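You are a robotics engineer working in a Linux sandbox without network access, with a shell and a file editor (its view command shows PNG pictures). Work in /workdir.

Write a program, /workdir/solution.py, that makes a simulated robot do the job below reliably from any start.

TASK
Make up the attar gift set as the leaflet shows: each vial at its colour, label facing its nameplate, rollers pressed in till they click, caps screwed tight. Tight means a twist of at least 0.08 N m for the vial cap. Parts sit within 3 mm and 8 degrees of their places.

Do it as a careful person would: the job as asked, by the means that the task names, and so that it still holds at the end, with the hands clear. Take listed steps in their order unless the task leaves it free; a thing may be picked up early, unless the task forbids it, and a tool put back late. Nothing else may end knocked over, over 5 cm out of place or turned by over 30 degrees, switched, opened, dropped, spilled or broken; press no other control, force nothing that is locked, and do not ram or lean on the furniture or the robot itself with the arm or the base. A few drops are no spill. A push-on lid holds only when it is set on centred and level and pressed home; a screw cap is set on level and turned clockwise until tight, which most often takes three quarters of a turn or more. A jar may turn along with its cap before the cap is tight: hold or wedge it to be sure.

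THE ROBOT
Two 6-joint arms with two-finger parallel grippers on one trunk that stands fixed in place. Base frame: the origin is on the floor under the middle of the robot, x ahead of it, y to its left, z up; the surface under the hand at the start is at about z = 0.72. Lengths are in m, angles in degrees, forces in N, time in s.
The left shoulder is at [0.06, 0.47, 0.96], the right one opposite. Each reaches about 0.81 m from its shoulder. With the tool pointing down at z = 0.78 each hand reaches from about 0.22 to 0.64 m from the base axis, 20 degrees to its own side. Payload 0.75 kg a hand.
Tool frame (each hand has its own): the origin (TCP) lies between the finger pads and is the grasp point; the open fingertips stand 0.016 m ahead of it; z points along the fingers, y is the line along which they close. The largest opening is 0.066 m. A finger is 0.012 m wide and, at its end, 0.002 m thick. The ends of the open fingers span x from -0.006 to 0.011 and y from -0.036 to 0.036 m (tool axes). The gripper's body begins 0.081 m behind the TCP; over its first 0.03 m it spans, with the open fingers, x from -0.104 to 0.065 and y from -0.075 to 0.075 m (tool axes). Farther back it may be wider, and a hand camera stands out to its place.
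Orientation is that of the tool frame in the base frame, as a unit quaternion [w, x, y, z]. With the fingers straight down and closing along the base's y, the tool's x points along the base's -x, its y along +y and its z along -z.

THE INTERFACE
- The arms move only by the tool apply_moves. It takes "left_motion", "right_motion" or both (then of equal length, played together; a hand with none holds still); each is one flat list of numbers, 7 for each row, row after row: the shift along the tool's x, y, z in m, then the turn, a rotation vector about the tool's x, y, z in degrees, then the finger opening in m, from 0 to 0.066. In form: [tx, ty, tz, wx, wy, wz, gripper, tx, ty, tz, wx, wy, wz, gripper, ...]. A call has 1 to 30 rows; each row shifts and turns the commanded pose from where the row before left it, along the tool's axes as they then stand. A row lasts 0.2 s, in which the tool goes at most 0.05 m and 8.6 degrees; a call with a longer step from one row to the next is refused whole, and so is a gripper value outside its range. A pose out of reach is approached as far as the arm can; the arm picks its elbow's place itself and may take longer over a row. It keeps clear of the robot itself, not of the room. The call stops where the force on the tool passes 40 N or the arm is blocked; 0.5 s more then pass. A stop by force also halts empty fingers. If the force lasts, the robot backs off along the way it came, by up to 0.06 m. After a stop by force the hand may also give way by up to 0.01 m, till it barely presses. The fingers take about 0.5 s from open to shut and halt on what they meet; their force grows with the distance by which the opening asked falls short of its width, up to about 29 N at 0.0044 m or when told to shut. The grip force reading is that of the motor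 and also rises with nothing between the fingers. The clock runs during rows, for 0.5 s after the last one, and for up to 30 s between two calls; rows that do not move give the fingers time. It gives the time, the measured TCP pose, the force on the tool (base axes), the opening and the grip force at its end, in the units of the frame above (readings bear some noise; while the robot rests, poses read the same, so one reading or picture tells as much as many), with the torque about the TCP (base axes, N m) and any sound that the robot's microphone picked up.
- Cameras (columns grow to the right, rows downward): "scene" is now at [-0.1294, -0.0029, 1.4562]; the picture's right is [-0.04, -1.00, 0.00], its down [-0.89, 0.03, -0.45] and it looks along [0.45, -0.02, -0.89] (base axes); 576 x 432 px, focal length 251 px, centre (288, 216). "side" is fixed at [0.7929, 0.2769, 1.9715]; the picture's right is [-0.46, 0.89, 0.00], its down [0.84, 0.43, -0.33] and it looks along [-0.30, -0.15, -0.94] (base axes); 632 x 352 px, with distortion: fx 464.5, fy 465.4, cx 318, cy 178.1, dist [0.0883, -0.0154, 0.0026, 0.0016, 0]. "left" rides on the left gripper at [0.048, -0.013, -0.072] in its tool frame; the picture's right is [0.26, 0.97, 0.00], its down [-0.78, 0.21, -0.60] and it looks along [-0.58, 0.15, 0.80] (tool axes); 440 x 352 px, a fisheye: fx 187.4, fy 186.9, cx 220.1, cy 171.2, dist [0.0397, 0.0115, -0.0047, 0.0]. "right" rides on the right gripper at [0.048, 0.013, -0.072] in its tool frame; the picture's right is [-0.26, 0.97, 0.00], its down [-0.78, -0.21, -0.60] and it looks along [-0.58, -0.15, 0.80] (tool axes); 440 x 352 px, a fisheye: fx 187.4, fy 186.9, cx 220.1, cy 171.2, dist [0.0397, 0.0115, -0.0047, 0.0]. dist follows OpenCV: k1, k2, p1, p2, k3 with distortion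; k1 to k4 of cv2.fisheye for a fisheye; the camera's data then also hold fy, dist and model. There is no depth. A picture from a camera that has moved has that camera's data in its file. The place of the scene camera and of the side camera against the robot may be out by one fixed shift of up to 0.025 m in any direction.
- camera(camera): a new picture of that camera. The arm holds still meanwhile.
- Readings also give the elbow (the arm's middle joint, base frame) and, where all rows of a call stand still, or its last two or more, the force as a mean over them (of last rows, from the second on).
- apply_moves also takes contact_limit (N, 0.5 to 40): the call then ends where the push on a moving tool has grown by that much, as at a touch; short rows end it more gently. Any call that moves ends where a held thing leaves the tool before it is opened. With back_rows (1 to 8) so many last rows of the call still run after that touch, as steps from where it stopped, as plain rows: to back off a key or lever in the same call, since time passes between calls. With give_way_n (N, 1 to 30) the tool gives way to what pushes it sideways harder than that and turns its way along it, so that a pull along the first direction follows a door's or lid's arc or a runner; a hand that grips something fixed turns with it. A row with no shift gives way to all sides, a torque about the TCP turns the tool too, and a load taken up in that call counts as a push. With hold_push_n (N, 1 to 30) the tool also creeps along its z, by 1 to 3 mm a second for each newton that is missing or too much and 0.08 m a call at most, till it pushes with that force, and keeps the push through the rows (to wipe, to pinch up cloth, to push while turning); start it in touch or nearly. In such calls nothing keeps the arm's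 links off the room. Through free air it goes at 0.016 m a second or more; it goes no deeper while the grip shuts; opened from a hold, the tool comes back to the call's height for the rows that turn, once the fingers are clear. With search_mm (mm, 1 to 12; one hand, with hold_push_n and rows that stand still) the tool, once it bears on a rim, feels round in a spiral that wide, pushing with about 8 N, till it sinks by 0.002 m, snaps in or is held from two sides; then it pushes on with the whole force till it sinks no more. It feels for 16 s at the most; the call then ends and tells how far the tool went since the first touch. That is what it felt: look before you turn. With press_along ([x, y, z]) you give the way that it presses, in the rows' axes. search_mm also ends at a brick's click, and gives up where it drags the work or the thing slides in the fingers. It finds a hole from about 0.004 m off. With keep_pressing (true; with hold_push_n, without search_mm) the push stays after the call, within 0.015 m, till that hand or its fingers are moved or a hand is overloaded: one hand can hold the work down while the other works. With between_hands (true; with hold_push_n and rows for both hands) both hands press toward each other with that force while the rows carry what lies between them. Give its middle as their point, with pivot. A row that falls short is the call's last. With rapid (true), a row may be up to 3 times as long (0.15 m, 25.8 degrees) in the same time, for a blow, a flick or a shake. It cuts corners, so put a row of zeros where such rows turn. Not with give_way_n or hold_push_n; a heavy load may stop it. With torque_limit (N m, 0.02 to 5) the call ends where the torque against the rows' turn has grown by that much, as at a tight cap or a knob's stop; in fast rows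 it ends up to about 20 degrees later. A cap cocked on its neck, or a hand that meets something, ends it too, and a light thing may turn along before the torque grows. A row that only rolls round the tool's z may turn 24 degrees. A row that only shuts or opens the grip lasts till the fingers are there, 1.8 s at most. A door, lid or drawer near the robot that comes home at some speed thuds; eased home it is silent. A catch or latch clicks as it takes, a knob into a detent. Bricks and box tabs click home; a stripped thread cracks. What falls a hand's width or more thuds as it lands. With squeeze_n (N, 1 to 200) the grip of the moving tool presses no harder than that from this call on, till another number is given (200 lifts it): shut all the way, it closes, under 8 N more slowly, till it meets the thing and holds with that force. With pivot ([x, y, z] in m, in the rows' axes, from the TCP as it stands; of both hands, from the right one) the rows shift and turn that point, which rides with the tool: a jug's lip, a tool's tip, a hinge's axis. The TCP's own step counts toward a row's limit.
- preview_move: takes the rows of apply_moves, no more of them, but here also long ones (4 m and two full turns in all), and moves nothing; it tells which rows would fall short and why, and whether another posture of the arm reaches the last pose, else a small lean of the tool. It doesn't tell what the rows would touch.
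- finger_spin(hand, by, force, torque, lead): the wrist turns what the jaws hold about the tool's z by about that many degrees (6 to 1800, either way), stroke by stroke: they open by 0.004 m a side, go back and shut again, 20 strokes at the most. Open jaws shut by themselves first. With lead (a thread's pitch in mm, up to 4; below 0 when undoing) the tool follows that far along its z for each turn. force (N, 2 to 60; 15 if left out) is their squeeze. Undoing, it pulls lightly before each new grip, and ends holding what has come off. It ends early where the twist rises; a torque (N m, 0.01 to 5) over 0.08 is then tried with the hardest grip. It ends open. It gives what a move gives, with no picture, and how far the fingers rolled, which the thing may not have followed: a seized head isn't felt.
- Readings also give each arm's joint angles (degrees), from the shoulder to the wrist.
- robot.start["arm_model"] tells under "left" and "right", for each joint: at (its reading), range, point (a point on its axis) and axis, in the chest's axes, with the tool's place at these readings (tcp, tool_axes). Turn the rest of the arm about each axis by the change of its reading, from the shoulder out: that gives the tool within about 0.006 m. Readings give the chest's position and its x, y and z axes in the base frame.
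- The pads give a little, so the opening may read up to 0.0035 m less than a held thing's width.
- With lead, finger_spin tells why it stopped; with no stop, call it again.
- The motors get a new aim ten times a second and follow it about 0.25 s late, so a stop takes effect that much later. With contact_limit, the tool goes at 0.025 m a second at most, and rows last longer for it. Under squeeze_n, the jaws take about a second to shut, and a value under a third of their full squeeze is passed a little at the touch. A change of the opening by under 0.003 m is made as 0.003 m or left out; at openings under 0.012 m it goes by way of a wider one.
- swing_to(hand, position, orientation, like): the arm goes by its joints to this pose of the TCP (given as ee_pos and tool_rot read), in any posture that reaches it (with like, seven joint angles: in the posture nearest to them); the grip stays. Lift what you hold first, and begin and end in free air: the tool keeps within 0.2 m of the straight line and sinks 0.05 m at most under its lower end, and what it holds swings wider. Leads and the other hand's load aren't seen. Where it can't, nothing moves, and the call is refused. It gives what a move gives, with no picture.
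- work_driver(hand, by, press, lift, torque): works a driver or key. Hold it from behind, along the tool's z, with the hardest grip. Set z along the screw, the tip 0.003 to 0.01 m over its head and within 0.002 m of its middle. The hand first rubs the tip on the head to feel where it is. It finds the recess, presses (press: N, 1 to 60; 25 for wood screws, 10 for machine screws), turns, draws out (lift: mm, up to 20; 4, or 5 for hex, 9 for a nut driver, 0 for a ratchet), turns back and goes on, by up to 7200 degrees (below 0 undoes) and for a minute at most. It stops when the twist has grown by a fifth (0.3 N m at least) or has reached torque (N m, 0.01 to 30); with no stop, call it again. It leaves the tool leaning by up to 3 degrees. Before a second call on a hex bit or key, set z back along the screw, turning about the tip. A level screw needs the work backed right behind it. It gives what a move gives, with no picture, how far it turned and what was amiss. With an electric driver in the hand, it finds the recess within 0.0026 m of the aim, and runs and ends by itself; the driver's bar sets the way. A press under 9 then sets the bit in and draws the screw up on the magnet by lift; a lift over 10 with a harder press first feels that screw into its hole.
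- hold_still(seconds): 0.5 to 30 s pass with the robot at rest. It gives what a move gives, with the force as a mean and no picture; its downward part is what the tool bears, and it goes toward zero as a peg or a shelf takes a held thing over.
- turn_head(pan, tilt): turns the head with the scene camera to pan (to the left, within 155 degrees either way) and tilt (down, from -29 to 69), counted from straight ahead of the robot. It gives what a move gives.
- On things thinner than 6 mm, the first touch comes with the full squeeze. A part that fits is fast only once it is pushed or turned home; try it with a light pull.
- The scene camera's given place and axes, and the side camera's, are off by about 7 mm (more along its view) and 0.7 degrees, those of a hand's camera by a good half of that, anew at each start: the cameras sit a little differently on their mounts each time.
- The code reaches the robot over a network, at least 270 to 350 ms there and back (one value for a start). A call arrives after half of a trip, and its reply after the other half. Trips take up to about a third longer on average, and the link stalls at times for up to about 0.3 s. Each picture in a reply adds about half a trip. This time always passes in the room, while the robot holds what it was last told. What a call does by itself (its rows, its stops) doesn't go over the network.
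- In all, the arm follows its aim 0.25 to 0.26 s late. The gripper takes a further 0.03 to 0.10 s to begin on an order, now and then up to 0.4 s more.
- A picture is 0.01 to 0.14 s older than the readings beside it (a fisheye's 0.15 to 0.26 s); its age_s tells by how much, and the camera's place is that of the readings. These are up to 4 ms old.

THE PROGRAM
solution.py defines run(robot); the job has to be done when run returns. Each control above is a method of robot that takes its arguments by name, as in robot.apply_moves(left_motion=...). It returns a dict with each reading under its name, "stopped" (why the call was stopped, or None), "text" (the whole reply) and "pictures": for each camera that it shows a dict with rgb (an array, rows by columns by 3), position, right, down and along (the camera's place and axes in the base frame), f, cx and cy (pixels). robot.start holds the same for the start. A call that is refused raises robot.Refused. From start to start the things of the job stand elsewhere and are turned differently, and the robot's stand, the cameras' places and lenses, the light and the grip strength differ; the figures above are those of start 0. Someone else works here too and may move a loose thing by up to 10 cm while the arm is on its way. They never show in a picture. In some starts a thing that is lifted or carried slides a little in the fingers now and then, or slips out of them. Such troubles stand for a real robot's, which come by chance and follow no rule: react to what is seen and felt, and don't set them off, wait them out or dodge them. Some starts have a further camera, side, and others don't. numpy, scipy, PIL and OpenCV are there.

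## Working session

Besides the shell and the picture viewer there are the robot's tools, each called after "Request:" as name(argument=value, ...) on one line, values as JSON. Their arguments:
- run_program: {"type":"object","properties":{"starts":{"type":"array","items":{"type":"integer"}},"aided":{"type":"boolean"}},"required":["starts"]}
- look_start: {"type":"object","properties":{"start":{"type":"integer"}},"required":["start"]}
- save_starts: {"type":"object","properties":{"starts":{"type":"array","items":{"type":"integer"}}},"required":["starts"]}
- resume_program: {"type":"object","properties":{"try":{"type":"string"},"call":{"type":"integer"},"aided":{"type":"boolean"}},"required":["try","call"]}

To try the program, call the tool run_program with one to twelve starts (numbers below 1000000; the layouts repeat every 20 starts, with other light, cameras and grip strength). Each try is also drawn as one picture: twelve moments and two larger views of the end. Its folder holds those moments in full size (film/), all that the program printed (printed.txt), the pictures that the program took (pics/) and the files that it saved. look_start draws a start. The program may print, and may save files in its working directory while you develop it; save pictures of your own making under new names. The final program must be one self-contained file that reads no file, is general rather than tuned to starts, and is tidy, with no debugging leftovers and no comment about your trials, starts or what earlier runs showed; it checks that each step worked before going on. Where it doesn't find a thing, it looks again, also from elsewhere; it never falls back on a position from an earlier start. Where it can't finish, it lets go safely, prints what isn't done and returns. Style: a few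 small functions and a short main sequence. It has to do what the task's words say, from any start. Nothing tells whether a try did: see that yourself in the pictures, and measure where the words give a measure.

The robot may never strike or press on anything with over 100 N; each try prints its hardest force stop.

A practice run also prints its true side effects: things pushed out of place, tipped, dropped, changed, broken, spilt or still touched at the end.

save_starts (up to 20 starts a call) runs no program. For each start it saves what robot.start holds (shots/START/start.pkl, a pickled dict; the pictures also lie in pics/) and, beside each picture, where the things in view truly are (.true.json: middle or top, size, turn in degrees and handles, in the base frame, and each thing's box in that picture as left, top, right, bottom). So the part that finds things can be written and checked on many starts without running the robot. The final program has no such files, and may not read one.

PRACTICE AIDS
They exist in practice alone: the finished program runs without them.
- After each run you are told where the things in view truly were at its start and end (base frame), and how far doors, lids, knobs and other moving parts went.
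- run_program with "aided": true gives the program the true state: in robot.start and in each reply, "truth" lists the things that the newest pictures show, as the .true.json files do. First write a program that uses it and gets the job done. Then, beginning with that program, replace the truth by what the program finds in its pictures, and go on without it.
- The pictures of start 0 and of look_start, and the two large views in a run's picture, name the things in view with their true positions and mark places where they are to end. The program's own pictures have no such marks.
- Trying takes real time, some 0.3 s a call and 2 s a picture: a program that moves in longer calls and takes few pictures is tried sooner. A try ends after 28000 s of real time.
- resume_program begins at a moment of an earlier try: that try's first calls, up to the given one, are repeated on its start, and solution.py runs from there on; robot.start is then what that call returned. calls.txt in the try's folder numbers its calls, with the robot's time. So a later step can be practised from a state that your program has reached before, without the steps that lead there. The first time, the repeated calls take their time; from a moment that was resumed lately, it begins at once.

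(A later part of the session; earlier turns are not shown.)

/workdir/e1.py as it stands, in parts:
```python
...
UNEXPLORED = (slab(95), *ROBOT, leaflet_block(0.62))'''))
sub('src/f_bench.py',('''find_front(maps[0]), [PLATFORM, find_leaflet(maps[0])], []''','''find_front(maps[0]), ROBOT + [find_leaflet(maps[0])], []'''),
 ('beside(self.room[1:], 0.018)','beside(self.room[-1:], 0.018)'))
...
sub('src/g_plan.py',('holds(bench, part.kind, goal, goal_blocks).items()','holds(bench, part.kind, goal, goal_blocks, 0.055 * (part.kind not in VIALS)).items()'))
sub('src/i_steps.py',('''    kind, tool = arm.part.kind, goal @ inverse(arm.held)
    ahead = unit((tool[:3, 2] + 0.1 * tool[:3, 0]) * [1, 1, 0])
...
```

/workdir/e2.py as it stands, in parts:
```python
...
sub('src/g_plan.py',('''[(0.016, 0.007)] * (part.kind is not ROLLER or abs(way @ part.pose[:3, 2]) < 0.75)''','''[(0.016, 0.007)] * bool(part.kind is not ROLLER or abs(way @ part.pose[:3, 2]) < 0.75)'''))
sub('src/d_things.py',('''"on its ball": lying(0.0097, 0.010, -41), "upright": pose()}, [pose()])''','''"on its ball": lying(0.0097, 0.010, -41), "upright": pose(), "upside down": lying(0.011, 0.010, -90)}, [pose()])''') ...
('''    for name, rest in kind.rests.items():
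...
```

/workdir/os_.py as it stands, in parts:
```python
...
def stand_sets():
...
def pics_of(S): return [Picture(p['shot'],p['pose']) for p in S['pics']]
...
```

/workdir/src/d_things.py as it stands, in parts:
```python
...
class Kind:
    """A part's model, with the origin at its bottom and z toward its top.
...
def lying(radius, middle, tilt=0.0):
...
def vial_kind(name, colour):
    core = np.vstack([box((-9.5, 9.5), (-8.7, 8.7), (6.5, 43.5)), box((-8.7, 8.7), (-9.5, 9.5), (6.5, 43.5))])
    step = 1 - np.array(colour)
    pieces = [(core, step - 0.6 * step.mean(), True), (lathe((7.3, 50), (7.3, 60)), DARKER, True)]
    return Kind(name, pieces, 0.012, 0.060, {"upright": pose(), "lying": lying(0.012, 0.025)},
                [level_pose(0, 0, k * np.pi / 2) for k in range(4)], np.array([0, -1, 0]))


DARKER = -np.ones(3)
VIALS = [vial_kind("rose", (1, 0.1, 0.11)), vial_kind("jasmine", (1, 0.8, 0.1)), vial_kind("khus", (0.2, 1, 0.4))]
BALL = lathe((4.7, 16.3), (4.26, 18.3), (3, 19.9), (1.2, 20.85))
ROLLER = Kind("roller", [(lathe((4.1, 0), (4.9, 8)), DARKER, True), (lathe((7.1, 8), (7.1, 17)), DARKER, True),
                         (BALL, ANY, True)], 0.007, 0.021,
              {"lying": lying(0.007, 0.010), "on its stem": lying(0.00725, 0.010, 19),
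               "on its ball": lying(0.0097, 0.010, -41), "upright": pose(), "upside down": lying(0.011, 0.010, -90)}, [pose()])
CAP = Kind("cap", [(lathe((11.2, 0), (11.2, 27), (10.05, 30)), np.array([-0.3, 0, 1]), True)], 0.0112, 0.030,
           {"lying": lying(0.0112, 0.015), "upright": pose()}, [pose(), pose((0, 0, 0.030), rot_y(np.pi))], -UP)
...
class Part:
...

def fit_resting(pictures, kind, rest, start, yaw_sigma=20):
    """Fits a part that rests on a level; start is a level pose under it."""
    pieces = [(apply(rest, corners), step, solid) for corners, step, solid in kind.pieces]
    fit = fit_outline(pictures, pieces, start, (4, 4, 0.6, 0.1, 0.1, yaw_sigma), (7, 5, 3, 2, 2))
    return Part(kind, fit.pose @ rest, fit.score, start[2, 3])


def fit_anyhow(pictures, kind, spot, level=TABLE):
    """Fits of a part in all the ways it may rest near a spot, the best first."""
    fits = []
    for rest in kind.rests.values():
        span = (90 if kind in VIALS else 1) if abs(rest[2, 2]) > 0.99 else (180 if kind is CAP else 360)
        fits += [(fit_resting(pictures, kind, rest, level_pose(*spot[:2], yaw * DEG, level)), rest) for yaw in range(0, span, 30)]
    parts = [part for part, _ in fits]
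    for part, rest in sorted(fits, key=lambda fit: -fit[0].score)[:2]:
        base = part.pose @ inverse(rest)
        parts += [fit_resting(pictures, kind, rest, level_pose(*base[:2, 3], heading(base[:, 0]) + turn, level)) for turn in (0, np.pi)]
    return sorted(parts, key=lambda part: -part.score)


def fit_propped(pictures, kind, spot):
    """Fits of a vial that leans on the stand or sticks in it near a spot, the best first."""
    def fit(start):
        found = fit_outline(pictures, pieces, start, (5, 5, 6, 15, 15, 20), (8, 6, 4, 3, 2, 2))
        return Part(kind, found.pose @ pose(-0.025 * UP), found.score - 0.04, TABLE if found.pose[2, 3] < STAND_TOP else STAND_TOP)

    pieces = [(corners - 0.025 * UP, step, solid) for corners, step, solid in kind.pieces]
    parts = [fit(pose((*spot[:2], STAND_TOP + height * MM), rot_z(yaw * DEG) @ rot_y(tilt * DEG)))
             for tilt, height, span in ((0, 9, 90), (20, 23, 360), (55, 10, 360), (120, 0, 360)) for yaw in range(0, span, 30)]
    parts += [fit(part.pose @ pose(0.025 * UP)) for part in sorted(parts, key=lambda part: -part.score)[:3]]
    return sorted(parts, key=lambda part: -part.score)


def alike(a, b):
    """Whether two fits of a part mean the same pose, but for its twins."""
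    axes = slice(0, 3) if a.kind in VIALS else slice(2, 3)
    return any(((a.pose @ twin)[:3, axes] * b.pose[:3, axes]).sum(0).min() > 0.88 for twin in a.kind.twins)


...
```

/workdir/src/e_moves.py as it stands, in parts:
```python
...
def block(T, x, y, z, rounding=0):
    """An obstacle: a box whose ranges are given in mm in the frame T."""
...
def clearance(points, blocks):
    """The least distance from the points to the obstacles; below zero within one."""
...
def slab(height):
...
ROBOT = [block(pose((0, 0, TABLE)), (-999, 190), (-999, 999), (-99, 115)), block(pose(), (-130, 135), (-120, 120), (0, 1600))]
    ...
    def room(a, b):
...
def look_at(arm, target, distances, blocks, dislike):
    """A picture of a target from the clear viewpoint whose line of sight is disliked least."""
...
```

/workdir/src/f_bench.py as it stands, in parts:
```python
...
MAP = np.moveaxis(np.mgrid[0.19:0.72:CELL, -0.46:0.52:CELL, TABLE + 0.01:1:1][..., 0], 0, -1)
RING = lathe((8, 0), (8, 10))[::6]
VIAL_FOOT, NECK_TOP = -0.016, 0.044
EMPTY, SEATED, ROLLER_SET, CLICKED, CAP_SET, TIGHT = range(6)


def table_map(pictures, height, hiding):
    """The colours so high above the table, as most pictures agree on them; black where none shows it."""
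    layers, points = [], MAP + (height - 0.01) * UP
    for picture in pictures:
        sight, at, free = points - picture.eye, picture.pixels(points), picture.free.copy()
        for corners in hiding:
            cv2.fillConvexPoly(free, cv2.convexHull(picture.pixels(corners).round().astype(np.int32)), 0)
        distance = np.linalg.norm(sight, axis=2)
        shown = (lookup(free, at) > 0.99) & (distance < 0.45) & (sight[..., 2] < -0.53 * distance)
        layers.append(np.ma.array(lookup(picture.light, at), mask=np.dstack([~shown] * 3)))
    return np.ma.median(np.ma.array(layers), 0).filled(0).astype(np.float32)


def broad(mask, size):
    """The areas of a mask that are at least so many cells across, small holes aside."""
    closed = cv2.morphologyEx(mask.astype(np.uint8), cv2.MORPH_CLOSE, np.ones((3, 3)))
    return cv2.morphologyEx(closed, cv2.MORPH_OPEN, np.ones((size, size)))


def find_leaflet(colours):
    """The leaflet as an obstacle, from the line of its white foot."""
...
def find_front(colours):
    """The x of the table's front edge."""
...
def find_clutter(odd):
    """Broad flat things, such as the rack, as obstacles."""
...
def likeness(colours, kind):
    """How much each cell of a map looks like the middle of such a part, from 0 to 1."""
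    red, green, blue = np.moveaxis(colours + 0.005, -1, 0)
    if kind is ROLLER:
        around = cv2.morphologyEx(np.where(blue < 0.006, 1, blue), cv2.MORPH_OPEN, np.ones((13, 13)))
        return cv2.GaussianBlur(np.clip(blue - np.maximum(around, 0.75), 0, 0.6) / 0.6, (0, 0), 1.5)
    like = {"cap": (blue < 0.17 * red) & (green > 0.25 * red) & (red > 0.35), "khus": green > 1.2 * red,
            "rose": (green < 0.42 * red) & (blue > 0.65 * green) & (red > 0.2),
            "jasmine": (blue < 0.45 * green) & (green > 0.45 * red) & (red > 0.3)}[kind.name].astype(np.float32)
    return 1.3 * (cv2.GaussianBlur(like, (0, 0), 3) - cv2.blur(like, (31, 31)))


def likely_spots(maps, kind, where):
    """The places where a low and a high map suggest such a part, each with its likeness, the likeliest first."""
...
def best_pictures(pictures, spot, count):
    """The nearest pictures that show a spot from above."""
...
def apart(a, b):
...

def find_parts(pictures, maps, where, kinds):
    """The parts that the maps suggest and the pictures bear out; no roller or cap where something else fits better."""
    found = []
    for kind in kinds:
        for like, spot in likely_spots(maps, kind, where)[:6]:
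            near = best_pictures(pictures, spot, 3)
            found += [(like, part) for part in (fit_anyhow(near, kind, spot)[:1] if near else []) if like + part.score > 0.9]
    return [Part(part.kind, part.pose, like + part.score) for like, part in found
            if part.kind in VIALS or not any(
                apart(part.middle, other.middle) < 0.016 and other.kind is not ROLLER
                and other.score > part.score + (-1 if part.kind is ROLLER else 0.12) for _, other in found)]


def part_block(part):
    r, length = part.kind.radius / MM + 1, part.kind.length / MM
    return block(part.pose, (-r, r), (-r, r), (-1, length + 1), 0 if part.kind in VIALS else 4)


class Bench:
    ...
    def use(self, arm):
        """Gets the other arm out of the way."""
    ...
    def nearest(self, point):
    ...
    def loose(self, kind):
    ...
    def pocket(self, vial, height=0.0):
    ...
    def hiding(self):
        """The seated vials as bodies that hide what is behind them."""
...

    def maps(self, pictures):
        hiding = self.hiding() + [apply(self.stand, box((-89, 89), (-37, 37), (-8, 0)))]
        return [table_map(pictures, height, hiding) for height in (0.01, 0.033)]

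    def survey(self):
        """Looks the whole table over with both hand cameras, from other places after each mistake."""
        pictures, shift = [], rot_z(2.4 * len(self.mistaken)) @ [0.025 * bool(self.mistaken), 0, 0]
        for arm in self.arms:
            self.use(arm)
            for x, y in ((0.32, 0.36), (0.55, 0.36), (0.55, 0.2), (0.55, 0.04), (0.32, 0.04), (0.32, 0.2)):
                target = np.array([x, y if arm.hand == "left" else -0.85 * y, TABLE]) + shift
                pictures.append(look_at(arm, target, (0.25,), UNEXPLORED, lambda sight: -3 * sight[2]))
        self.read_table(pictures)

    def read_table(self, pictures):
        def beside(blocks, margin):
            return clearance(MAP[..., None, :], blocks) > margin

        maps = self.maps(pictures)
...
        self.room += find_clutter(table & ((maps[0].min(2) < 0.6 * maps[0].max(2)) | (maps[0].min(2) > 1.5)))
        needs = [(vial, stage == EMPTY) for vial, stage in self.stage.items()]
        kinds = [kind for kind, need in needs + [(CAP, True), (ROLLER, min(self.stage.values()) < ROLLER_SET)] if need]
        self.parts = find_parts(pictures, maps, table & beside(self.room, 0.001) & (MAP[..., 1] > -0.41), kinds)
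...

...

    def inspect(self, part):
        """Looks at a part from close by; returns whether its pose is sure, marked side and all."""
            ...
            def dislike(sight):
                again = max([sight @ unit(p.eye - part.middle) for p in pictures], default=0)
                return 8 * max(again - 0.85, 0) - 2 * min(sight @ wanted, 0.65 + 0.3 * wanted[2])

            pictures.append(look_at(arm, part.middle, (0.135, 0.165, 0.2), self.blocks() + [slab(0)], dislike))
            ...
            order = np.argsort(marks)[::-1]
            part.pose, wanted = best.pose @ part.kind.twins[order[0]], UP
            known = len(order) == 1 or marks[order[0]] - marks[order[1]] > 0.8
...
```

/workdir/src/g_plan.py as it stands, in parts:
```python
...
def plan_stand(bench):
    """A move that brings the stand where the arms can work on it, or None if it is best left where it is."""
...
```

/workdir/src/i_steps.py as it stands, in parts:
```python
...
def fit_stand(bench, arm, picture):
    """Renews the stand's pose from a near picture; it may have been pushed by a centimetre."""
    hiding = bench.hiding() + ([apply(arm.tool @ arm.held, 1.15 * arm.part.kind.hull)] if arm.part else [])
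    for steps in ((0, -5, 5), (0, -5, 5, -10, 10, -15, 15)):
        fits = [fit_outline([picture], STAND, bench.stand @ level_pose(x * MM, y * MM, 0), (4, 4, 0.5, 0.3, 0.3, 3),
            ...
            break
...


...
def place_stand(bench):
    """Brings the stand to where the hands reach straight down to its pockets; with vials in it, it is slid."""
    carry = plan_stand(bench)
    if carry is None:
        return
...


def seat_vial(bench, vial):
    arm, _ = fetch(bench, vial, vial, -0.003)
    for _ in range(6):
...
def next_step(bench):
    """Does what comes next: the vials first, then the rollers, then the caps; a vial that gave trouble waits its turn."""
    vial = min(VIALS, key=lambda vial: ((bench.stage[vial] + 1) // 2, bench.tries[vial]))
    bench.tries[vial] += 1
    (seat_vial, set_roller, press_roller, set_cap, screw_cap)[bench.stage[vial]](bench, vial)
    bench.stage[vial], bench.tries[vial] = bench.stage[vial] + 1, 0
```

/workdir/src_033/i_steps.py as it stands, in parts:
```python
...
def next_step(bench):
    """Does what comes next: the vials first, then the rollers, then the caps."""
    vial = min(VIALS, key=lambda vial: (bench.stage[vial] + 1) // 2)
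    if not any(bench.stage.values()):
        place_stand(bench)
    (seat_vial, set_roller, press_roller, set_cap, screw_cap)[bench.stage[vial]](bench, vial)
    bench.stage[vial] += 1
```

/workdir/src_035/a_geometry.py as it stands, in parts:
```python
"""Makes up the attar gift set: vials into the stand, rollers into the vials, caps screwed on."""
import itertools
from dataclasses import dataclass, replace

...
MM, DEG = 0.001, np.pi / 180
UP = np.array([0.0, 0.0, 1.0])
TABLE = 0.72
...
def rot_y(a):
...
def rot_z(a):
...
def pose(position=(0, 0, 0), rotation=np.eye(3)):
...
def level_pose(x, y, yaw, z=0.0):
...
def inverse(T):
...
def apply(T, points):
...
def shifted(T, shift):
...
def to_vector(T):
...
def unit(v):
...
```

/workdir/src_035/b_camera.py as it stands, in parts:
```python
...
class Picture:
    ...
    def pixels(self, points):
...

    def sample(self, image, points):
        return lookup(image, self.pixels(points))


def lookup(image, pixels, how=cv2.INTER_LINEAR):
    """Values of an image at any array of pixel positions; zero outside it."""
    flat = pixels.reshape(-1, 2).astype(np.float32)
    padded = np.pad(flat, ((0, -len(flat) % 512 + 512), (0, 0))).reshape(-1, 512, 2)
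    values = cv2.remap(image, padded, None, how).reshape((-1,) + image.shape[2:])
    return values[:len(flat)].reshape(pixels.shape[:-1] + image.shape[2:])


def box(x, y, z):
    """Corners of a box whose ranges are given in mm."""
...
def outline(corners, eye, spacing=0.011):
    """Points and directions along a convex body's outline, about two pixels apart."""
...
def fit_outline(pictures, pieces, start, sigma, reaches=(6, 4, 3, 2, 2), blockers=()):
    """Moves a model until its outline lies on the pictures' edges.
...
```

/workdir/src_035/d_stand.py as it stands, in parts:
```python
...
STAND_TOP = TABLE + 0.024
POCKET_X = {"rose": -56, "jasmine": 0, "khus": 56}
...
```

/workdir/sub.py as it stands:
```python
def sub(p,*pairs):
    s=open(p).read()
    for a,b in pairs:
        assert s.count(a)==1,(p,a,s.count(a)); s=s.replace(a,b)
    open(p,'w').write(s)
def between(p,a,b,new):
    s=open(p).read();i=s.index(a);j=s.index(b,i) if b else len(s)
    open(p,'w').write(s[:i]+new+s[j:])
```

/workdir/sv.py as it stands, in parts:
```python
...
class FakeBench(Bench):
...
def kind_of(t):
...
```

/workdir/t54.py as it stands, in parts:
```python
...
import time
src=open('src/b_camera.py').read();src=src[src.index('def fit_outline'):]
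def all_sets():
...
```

```bash
cd /workdir && export OMP_NUM_THREADS=1 && cat > e3.py <<'E'
from sub import *
sub('src/d_things.py',('''    return Kind(name, pieces, 0.012, 0.060, {"upright": pose(), "lying": lying(0.012, 0.025)},
                [level_pose(0, 0, k * np.pi / 2) for k in range(4)], np.array([0, -1, 0]))''',
'''    rests = {"upright": pose(), "lying": lying(0.012, 0.025), "label up": lying(0.012, 0.014)}
    return Kind(name, pieces, 0.012, 0.060, rests, [level_pose(0, 0, k * np.pi / 2) for k in range(4)], np.array([0, -1, 0]))'''),
('''def alike(a, b):''','''def fit_sunk(pictures, kind, pocket):
    """The fit of a vial that stands in a pocket."""
    pieces = [(np.maximum(corners, [-1, -1, -VIAL_FOOT]), step, solid) for corners, step, solid in kind.pieces]
    fit = fit_outline(pictures, pieces, shifted(pocket, VIAL_FOOT * UP), (1.5, 1.5, 0.6, 0.5, 0.5, 2), (5, 3, 2, 2))
    return Part(kind, fit.pose, fit.score + 0.05, STAND_TOP)


def alike(a, b):'''),
('''DARKER = -np.ones(3)
''','''DARKER = -np.ones(3)
VIAL_FOOT, NECK_TOP = -0.016, 0.044
'''))
sub('src/f_bench.py',('VIAL_FOOT, NECK_TOP = -0.016, 0.044\n',''),
('''"cap": (blue < 0.17 * red) & (green > 0.25 * red) & (red > 0.35)''','''"cap": (blue < 0.17 * red) & (blue < 0.3 * green) & (green > 0.25 * red) & (red > 0.35)'''))
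E
python e3.py; cat > t59.py <<'E'
from os_ import *
import time
def mask(pic,hiding):
    for c in hiding: cv2.fillConvexPoly(pic.free,cv2.convexHull(pic.pixels(c).round().astype(np.int32)),0)
for S in stand_sets():
    if not S['name'].startswith(tuple(sys.argv[1:])): continue
    B=FakeBench(S['stand'],S['stage']);P=pics_of(S);t0=time.time()
    try: fit_stand(B,type('A',(),dict(part=None)),P[0])
    except Trouble: pass
    for p in P: mask(p,B.hiding())
    ts=[t for t in S['truth'] if 'stand' in t['name']][0];off=np.r_[(ts['centre']-B.stand[:3,3])[:2],0]
    if np.linalg.norm(off)>.008: continue
    where=clearance(MAP[...,None,:],[block(B.stand,(-88,88),(-36,36),(-24,0))]);line=[]
    for kind in (VIALS if S['stage'][0]==0 else [CAP]):
        x=POCKET_X.get(kind.name,0);plate=[apply(B.stand,box((x-18,x+18),(-34,-16),(0,)))]*(kind is not ROLLER)
        maps=[table_map(P,.024+h,plate) for h in (.01,.033)]
        TT=[t for t in S['truth'] if kind_of(t)==kind.name and t['centre'][2]>.738 and (abs(apply(inverse(B.stand),t['centre']-off)[:2])<[.125,.07]).all()]
        o=[];used=[]
        for like,spot in likely_spots(maps,kind,where<(.035 if kind in VIALS else .004))[:4]:
            near=best_pictures(P,spot+.024*UP,4) or P
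            f=fit_anyhow(near,kind,spot,STAND_TOP)[:1]+(fit_propped(near,kind,spot)[:1]+[fit_sunk(near,kind,B.pocket(v)) for v in VIALS if apart(B.pocket(v)[:3,3],spot)<.02] if kind in VIALS else [])
            b=max(f,key=lambda f:f.score);t=min([t for t in S['truth'] if kind_of(t)==kind.name],key=lambda t:np.linalg.norm(t['centre']-off-b.middle),default=None);e=t and np.linalg.norm(t['centre']-off-b.middle)*1e3
            good=t and e<12;used+=[t]*bool(good)
            if good or like+b.score>.9: o.append('%s%.2f+%.2f%s'%('' if good else 'x',like,b.score,' e%.0f t%.0f/%d%s'%(e,np.arccos(b.pose[2,2])/DEG,t['tilt'],' PS'[f.index(b)]) if good else ''))
        miss=[(np.round(apply(inverse(B.stand),t['centre']-off)*1e3),t['tilt']) for t in TT if not any(t is u for u in used)]
        if o or miss: line+=[kind.name[:3].upper(),'|'.join(o),*(['MISS',miss] if miss else [])]
    print(S['name'],*line)
E
(python t59.py 03620 03621 03623 03624 03626 > v/o1.txt &  python t59.py 03627 0363 037 > v/o2.txt; wait); cut -c1-190 v/o1.txt v/o2.txt | sed 's/array//g; s/  */ /g'
```

```text
03620_0 ROS 0.48+0.78 e2 t91/90P JAS x0.50+0.51
03620_1 ROS 0.47+0.83 e5 t94/90P JAS 0.82+0.71 e1 t0/0 
03620_2 ROS 0.42+0.84 e5 t92/90P JAS 0.84+0.62 e1 t0/0 |x0.40+0.51
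03621_0 ROS 0.82+0.56 e1 t90/90 
03621_1 ROS 0.77+0.53 e1 t90/90 JAS 0.68+0.75 e1 t0/0 
03621_2 ROS 0.84+0.57 e0 t90/90 JAS 0.78+0.67 e1 t0/0 KHU 0.58+0.79 e2 t122/122P
03623_0 ROS 0.77+0.73 e2 t0/0 
03623_1 ROS 0.69+0.65 e0 t0/0 JAS 0.88+0.65 e1 t90/90 
03623_2 ROS 0.65+0.69 e1 t0/0 JAS 0.84+0.45 e7 t90/90 KHU x0.83+0.68 MISS [(([ 62., -12., 54.]), 0)]
03624_0 ROS 0.86+0.73 e1 t0/0 
03624_1 ROS 0.86+0.68 e1 t0/0 JAS 0.86+0.49 e2 t90/90 
03624_2 ROS 0.88+0.68 e1 t0/0 JAS 0.86+0.50 e1 t90/90 
03626_1 JAS 0.43+0.62 e10 t123/90P
03626_2 ROS x0.37+0.80 KHU 0.68+0.77 e1 t0/0 
03627_0 ROS 0.81+0.65 e4 t64/63P
03627_1 ROS 0.81+0.67 e4 t65/66P JAS 0.69+0.51 e1 t90/90 
03627_2 ROS 0.82+0.65 e4 t66/66P JAS 0.51+0.51 e1 t90/90 KHU 0.91+0.64 e2 t90/90P
03633_0 ROS 0.89+0.65 e2 t90/90 JAS x0.49+0.44|x0.48+0.43
03633_1 ROS 0.89+0.71 e4 t91/90P JAS 0.81+0.67 e1 t90/90 |x0.50+0.45
03633_2 ROS 0.89+0.74 e3 t92/90P JAS 0.84+0.64 e1 t90/90 |x0.51+0.44 KHU 0.49+0.69 e3 t88/90P
03636_0 ROS 0.84+0.79 e1 t64/63P
03636_1 ROS 0.83+0.72 e3 t66/63P JAS 0.53+0.57 e1 t1/0S
03636_2 ROS 0.80+0.64 e1 t64/63P JAS 0.63+0.66 e1 t0/0S KHU 0.82+0.61 e2 t90/90 
03721_0
03721_1 CAP 0.93+0.80 e1 t0/0 
03721_2 CAP 0.92+0.72 e2 t0/0 
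03721_3 CAP 0.95+0.70 e2 t0/0 
03721_4 CAP 0.96+0.76 e1 t0/0 
03723_0
03723_1 CAP 0.64+0.74 e1 t90/89 |0.61+0.38 e11 t90/89 
03726_0
03726_1
03726_2 CAP 0.94+0.83 e1 t90/90 
03726_3
03726_4 CAP 0.93+0.77 e1 t90/91 
03727_0
03727_1 CAP 0.74+0.56 e2 t0/0 
03727_2 CAP 0.75+0.58 e1 t0/0 
03727_3 CAP 0.72+0.58 e1 t0/0 
03727_4 CAP 0.71+0.56 e1 t0/0 
03727_5 CAP 0.77+0.43 e4 t0/0 |x0.52+0.51 MISS [(([-13., -25., 45.]), 0)]
03733_0
03733_1 CAP 0.96+0.62 e3 t0/0 
03733_2 CAP 0.97+0.71 e3 t0/0 
03733_3 CAP 0.96+0.62 e3 t0/0 |0.83+0.77 e2 t90/90 
03733_4 CAP 0.96+0.60 e3 t0/0 |0.87+0.74 e1 t90/90 
03733_5 CAP 0.88+0.64 e2 t0/0 |0.88+0.73 e1 t90/90 |0.74+0.63 e2 t0/0 
03736_0
03736_1 CAP 0.93+0.68 e0 t0/0 
03736_2 CAP 0.94+0.68 e1 t0/0 
03736_3 CAP 0.87+0.59 e1 t0/0 
```

```bash
cd /workdir && export OMP_NUM_THREADS=1 && cat > e4.py <<'E'
from sub import *
sub('src/a_geometry.py',('import itertools\n','import copy\nimport itertools\n'))
sub('src/b_camera.py',('''    def sample(self, image, points):
        return lookup(image, self.pixels(points))
''','''    def sample(self, image, points):
        return lookup(image, self.pixels(points))

    def without(self, bodies):
        """The picture with some convex bodies marked as being in the way."""
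        masked = copy.copy(self)
        masked.free = self.free.copy()
        for corners in bodies:
            cv2.fillConvexPoly(masked.free, cv2.convexHull(self.pixels(corners).round().astype(np.int32)), 0)
        return masked
'''))
between('src/d_things.py','def fit_propped(','def fit_sunk(','''def fit_propped(pictures, kind, spot):
    """Fits of a vial that leans on something near a spot; they yield to fits at rest that mean much the same."""
    def fit(start):
        found = fit_outline(pictures, pieces, start, (5, 5, 6, 15, 15, 20), (8, 6, 4, 3, 2, 2))
        doubt = 0.04 if 0.14 < abs(found.pose[2, 2]) < 0.99 else 0.2
        return Part(kind, found.pose @ pose(-0.025 * UP), found.score - doubt, STAND_TOP if found.pose[2, 3] > STAND_TOP else TABLE)

    pieces = [(corners - 0.025 * UP, step, solid) for corners, step, solid in kind.pieces]
    parts = [fit(pose((*spot[:2], STAND_TOP + height * MM), rot_z(yaw * DEG) @ rot_y(tilt * DEG)))
             for tilt, height in ((20, 23), (55, 10), (120, 0)) for yaw in range(0, 360, 30)]
    return parts + [fit(part.pose @ pose(0.025 * UP)) for part in best_first(parts)[:3]]


''')
sub('src/d_things.py',('''def fit_resting(''','''def best_first(parts):
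    return sorted(parts, key=lambda part: -part.score)


def fit_resting('''),
('''def fit_anyhow(pictures, kind, spot, level=TABLE):
    """Fits of a part in all the ways it may rest near a spot, the best first."""''','''def fit_anyhow(pictures, kind, spot, level):
    """Fits of a part in all the ways it may rest on a level near a spot."""'''),
('''for turn in (0, np.pi)]
    return sorted(parts, key=lambda part: -part.score)''','''for turn in (0, np.pi)]
    return parts'''))
between('src/f_bench.py','def table_map(','def broad(','''def level_maps(pictures, level):
    """The colours low and high above a level, as most pictures agree on them; black where none shows them."""
    layers = []
    for height, picture in itertools.product((0.01, 0.033), pictures):
        points = MAP + (level + height - MAP[0, 0, 2]) * UP
        sight, at = points - picture.eye, picture.pixels(points)
        distance = np.linalg.norm(sight, axis=2)
        shown = (lookup(picture.free, at) > 0.99) & (distance < 0.45) & (sight[..., 2] < -0.53 * distance)
        layers.append(np.ma.array(lookup(picture.light, at), mask=np.dstack([~shown] * 3)))
    return [np.ma.median(np.ma.array(stack), 0).filled(0).astype(np.float32)
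            for stack in (layers[:len(pictures)], layers[len(pictures):])]


''')
between('src/f_bench.py','def find_parts(','def part_block(','''def credible(found):
    """The parts that a map's likeness and a fit bear out together; no roller or cap where something else fits better."""
    found = [(like, part) for like, part in found if like + part.score > 0.9]
    return [replace(part, score=like + part.score) for like, part in found
            if part.kind in VIALS or not any(
                apart(part.middle, other.middle) < 0.016 and other.kind is not ROLLER
                and other.score > part.score + (-1 if part.kind is ROLLER else 0.12) for _, other in found)]


''')
between('src/f_bench.py','    def maps(self','    def survey(','''    def off_stand(self, points):
        """How far points lie outside the stand's outline."""
        return clearance(points[..., None, :], [block(self.stand, (-88, 88), (-36, 36), (-999, 999))])

    def maps(self, pictures, level, kind=None):
        """Maps of a level, without the stand below it or the plate that looks like the kind that is sought."""
        x = POCKET_X.get(kind and kind.name, 0)
        body = box((-89, 89), (-37, 37), (-8, 0)) if level == TABLE else box((x - 18, x + 18), (-34, -16), (0,))
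        bodies = self.hiding() + [apply(self.stand, body)] * (level == TABLE or kind is not ROLLER)
        return level_maps([picture.without(bodies) for picture in pictures], level)

    def fits(self, pictures, kind, spot):
        """Fits of a part in all the ways it may be near a spot: on the table, on the stand, against it or in it."""
        pictures, off = [picture.without(self.hiding()) for picture in pictures], self.off_stand(spot)
        parts = [part for level, possible in ((TABLE, off > -0.003), (STAND_TOP, off < 0.012)) if possible
                 for part in fit_anyhow(pictures, kind, spot, level)]
        if kind in VIALS and (off < 0.035 or best_first(parts)[0].score < 0.45):
            parts += fit_propped(pictures, kind, spot)
            parts += [fit_sunk(pictures, kind, self.pocket(vial)) for vial in VIALS if apart(self.pocket(vial)[:3, 3], spot) < 0.02]
        return best_first(parts)

    def needed(self, kind):
        """How many parts of a kind have to be loose still."""
        if kind in VIALS:
            return int(self.stage[kind] == EMPTY)
        return sum(stage < (ROLLER_SET if kind is ROLLER else CAP_SET) for stage in self.stage.values())

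    def note(self, found):
        """Takes note of parts, with doubt where there was a mistake before; of each vial only the likeliest."""
        for part in credible(found):
            part.score -= 0.4 * sum(kind is part.kind and apart(spot, part.middle) < 0.012 for kind, spot in self.mistaken)
            self.parts.append(part)
        self.parts = [part for part in self.parts if part.kind not in VIALS or part is self.loose(part.kind)]

''')
sub('src/f_bench.py',('''        self.read_table(pictures)
''','''        self.read_table(pictures)
        missing = [kind for kind in VIALS + [ROLLER, CAP] if self.needed(kind) > sum(
            part.kind is kind and part.score > 1.25 and self.off_stand(part.middle) > 0.03 for part in self.parts)]
        if missing:
            self.search_stand_top(missing)
'''))
between('src/f_bench.py','        maps = self.maps(pictures)\n','    def inspect(','''        maps = self.maps(pictures, TABLE)
        self.front, self.room, self.parts = find_front(maps[0]), ROBOT + [find_leaflet(maps[0])], []
        table = (MAP[..., 0] > self.front) & beside(self.blocks(), 0.003) & beside(self.room[-1:], 0.018)
        self.room += find_clutter(table & ((maps[0].min(2) < 0.6 * maps[0].max(2)) | (maps[0].min(2) > 1.5)))
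        where, found = table & beside(self.room, 0.001) & (MAP[..., 1] > -0.41), []
        for kind in filter(self.needed, VIALS + [ROLLER, CAP]):
            for like, spot in likely_spots(maps, kind, where)[:6]:
                near = best_pictures(pictures, spot, 3)
                found += [(like, best_first(fit_anyhow(near, kind, spot, TABLE))[0])] if near else []
        self.note(found)

    def search_stand_top(self, kinds):
        """Looks from all sides for parts that have fallen onto the stand or against it."""
        middle, pictures, found = self.stand[:3, 3], [], []
        arm, blocks = self.use(self.nearest(middle)), self.blocks() + [slab(0), block(self.stand, (-95, 95), (-45, 45), (0, 62))]
        for x, y in ((0, 0), (0, -1), (1, 0), (0, 1), (-1, 0)):
            wanted = unit(self.stand[:3, :3] @ (x, y, 1.5))
            pictures.append(look_at(arm, middle, (0.17, 0.2), blocks, lambda sight: -5 * sight @ wanted))
        for kind in kinds:
            where = self.off_stand(MAP) < (0.035 if kind in VIALS else 0.004)
            for like, spot in likely_spots(self.maps(pictures, STAND_TOP, kind), kind, where)[:3]:
                near = best_pictures(pictures, spot + (STAND_TOP - TABLE) * UP, 4) or pictures
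                found.append((like, self.fits(near, kind, spot)[0]))
        self.note(found)

    def refit(self, pictures, part):
        """Fits of a part where it was seen and where the pictures suggest it close by, the best first."""
        near = np.linalg.norm((MAP - part.middle)[..., :2], axis=2) < 0.022
        likely = likely_spots(self.maps(pictures, part.level, part.kind), part.kind, near)
        spots = [spot for _, spot in likely[:1] if apart(spot, part.middle) > 0.003] + [part.middle]
        return best_first(fit for spot in spots for fit in self.fits(pictures, part.kind, spot))

''')
sub('src/f_bench.py',('''                return 8 * max(again - 0.85, 0) - 2 * min(sight @ wanted, 0.65 + 0.3 * wanted[2])
''','''                hidden = clearance(part.middle + np.outer((0.02, 0.035, 0.05, 0.07), sight), self.blocks(*self.parts)) < 0.008
                return 8 * max(again - 0.85, 0) - 2 * min(sight @ wanted, 0.65 + 0.3 * wanted[2]) + 2 * hidden
'''),
('''            part.pose, wanted = best.pose @ part.kind.twins[order[0]], UP''','''            part.pose, part.level, wanted = best.pose @ part.kind.twins[order[0]], best.level, UP'''))
sub('src/i_steps.py',('''    hiding = bench.hiding() + ([apply(arm.tool @ arm.held, 1.15 * arm.part.kind.hull)] if arm.part else [])
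''','''    hiding = bench.hiding() + [apply(part.pose, part.kind.hull) for part in bench.parts if part.level > TABLE]
    hiding += [apply(arm.tool @ arm.held, 1.15 * arm.part.kind.hull)] if arm.part else []
'''),
('''    carry = plan_stand(bench)
    if carry is None:''','''    carry = None if any(map(bench.on_stand, bench.parts)) else plan_stand(bench)
    if carry is None:'''),
('''def seat_vial(bench, vial):
''','''def is_seated(bench, part):
    """Whether a vial that was lost has dropped into its own pocket, the right way round."""
    def near(angle):
        gap = to_vector(inverse(bench.pocket(part.kind, VIAL_FOOT)) @ part.pose @ part.kind.twins[0])
        return np.linalg.norm(gap[:3]) < 0.004 and np.linalg.norm(gap[3:]) < angle

    return near(np.inf) and bench.inspect(part) and near(8 * DEG)


def seat_vial(bench, vial):
    if is_seated(bench, bench.loose(vial)):
        return bench.parts.remove(bench.loose(vial))
'''),
('''    """Does what comes next: the vials first, then the rollers, then the caps; a vial that gave trouble waits its turn."""
    vial = min(VIALS, key=lambda vial: ((bench.stage[vial] + 1) // 2, bench.tries[vial]))
    bench.tries[vial] += 1
    (seat_vial, set_roller, press_roller, set_cap, screw_cap)[bench.stage[vial]](bench, vial)
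''','''    """Does what comes next: the vials first, then the rollers, then the caps.

    A vial that gave trouble waits its turn, unless it lies in the others' way. A roller or cap that is lost
    over the neck may have dropped into place, which the next step will find out.
    """
    in_the_way = [part.kind for part in bench.parts if bench.on_stand(part)]
    vial = min(VIALS, key=lambda vial: (bench.stage[vial] // 2 + (bench.stage[vial] > EMPTY) - (vial in in_the_way), bench.tries[vial]))
    bench.tries[vial] += 1
    try:
        (seat_vial, set_roller, press_roller, set_cap, screw_cap)[bench.stage[vial]](bench, vial)
    except Trouble:
        for arm in bench.arms:
            if arm.part and arm.part.kind not in VIALS and arm.gap < 0.006 and apart((arm.tool @ arm.held)[:3, 3], bench.pocket(vial)[:3, 3]) < 0.015:
                bench.stage[vial] += 1
        raise
'''))
sub('src/i_steps.py',('(bench.stage[vial] // 2 + (bench.stage[vial] > EMPTY) - (vial in in_the_way), bench.tries[vial])','((bench.stage[vial] + 1) // 2, vial not in in_the_way, bench.tries[vial])'),
(' @ part.pose @ part.kind.twins[0])',' @ part.pose)'))
sub('src/f_bench.py',('''    def maps(self, pictures, level''','''    def on_stand(self, part):
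        """Whether a loose part lies on the stand or leans on it."""
        return self.off_stand(apply(part.pose, part.kind.hull)).min() < -0.002

    def maps(self, pictures, level'''))
E
python e4.py; sed -n '/def inspect/,$p' src/f_bench.py | head -5; cat t41.py; cat t54.py | head -20; sed -n 30,60p t47.py
```

```text
    def inspect(self, part):
        """Looks at a part from close by; returns whether its pose is sure, marked side and all."""
        arm, pictures, wanted, clear = self.use(self.nearest(part.middle)), [], UP, False
        arm.opening = OPEN
        for count in range(1, 7):
from sv import *
import multiprocessing as mp
def one(s):
    P,stand,TT=survey_set(s);b=FakeBench(stand);b.mistaken=[];b.read_table([p['pic'] for p in P]);out=[]
    for t in TT:
        if kind_of(t) and not any(p.kind.name==kind_of(t) and apart(p.middle,t['centre'])<.014 for p in b.parts): out.append('MISSING %s %s'%(kind_of(t),t['centre']))
    for p in b.parts:
        if not any(p.kind.name==kind_of(t) and apart(p.middle,t['centre'])<.014 for t in TT):
            rank=sum(o.kind is p.kind and o.score>p.score for o in b.parts);out.append('false %s %.2f %s rank %d'%(p.kind.name,p.score,p.middle[:2],rank))
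    return s,len(b.room)-2,'%.2f'%min(p.score for p in b.parts if any(p.kind.name==kind_of(t) and apart(p.middle,t['centre'])<.014 for t in TT)),out
for r in mp.Pool(2).map(one,range(20,40)): print(*r)
from t52 import *
import time
src=open('src/b_camera.py').read();src=src[src.index('def fit_outline'):]
def all_sets():
    if os.path.exists('v/insp.pkl'): S=pickle.load(open('v/insp.pkl','rb'))
    else:
        S=[];seen={}
        for f in sorted(glob.glob('runs/033*/log.pkl')+glob.glob('runs/022*/log.pkl')):
            P=pickle.load(open(f,'rb'))['pics'];G=[]
            for p in P:
                if p['tag'].startswith('look_at<insp'):
                    if G and p['n']-G[-1][-1]['n']<=3: G[-1].append(p)
                    else: G.append([p])
            for g in G:
                A=[np.eye(3)-np.outer(d,d) for d in [p['tool'][:3,:3]@unit(np.array([-.27,0,1])) for p in g]]
                x=np.linalg.lstsq(np.vstack(A),np.concatenate([a@p['pose'][:3,3] for a,p in zip(A,g)]),rcond=None)[0]
                c=sorted([t for t in g[-1]['truth'] or [] if kind_of(t)],key=lambda t:np.linalg.norm(t['centre']-x))
                if c and len(g)>1 and np.linalg.norm((c[0]['centre']-x)[:2])<.04:
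                    k=(f,tuple(c[0]['centre']));seen[k]=seen.get(k,0)+1
                    if seen[k]<3: S.append((f[5:-8],g[-3:],c[0]))
        T=level_pose(rng.uniform(B.front+.03,.66),rng.uniform(-.33,.4),rng.uniform(0,6.28),TABLE)@rest
        if mode!='free' and rng.random()<.5:
            ref=B.stand if mode=='stand' else inverse(B.room[2][0])
            T=level_pose(*T[:2,3],heading(ref[:,0])+rng.integers(4)*np.pi/2,TABLE)@rest
        H=apply(T,kind.hull)
        if clearance(H,B.blocks())<0 or clearance(H,B.room[1:2])<.02: continue
        if mode=='free' or clearance(H,B.blocks()[-1:] if mode=='stand' else B.room[2:3])<.003: return Part(kind,T)
if __name__=='__main__':
    rng=np.random.default_rng(int(sys.argv[3]))
    for s in range(20,40):
        B=bench_of(s);v=VIALS[s%3];kind={'vial':v,'roller':ROLLER,'cap':CAP}[sys.argv[1]]
        if kind is not v:
            B.stage={u:SEATED if kind is ROLLER else CLICKED for u in VIALS};B.parts=[p for p in B.parts if p.kind is CAP or p.kind is kind]
        else:
            for u in VIALS[:s%3]: B.stage[u]=SEATED
            B.parts=[p for p in B.parts if p.kind not in VIALS[:s%3+1]]
        p=place(B,kind,rng,sys.argv[2]);B.parts.append(p);t0=time.time();m=p.middle;y=heading(p.pose[:,2])/DEG
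        print(s,m[:2],'%4.0f'%y,' '.join(solve(B,p,v)),'%.0fs'%(time.time()-t0),flush=True)
```

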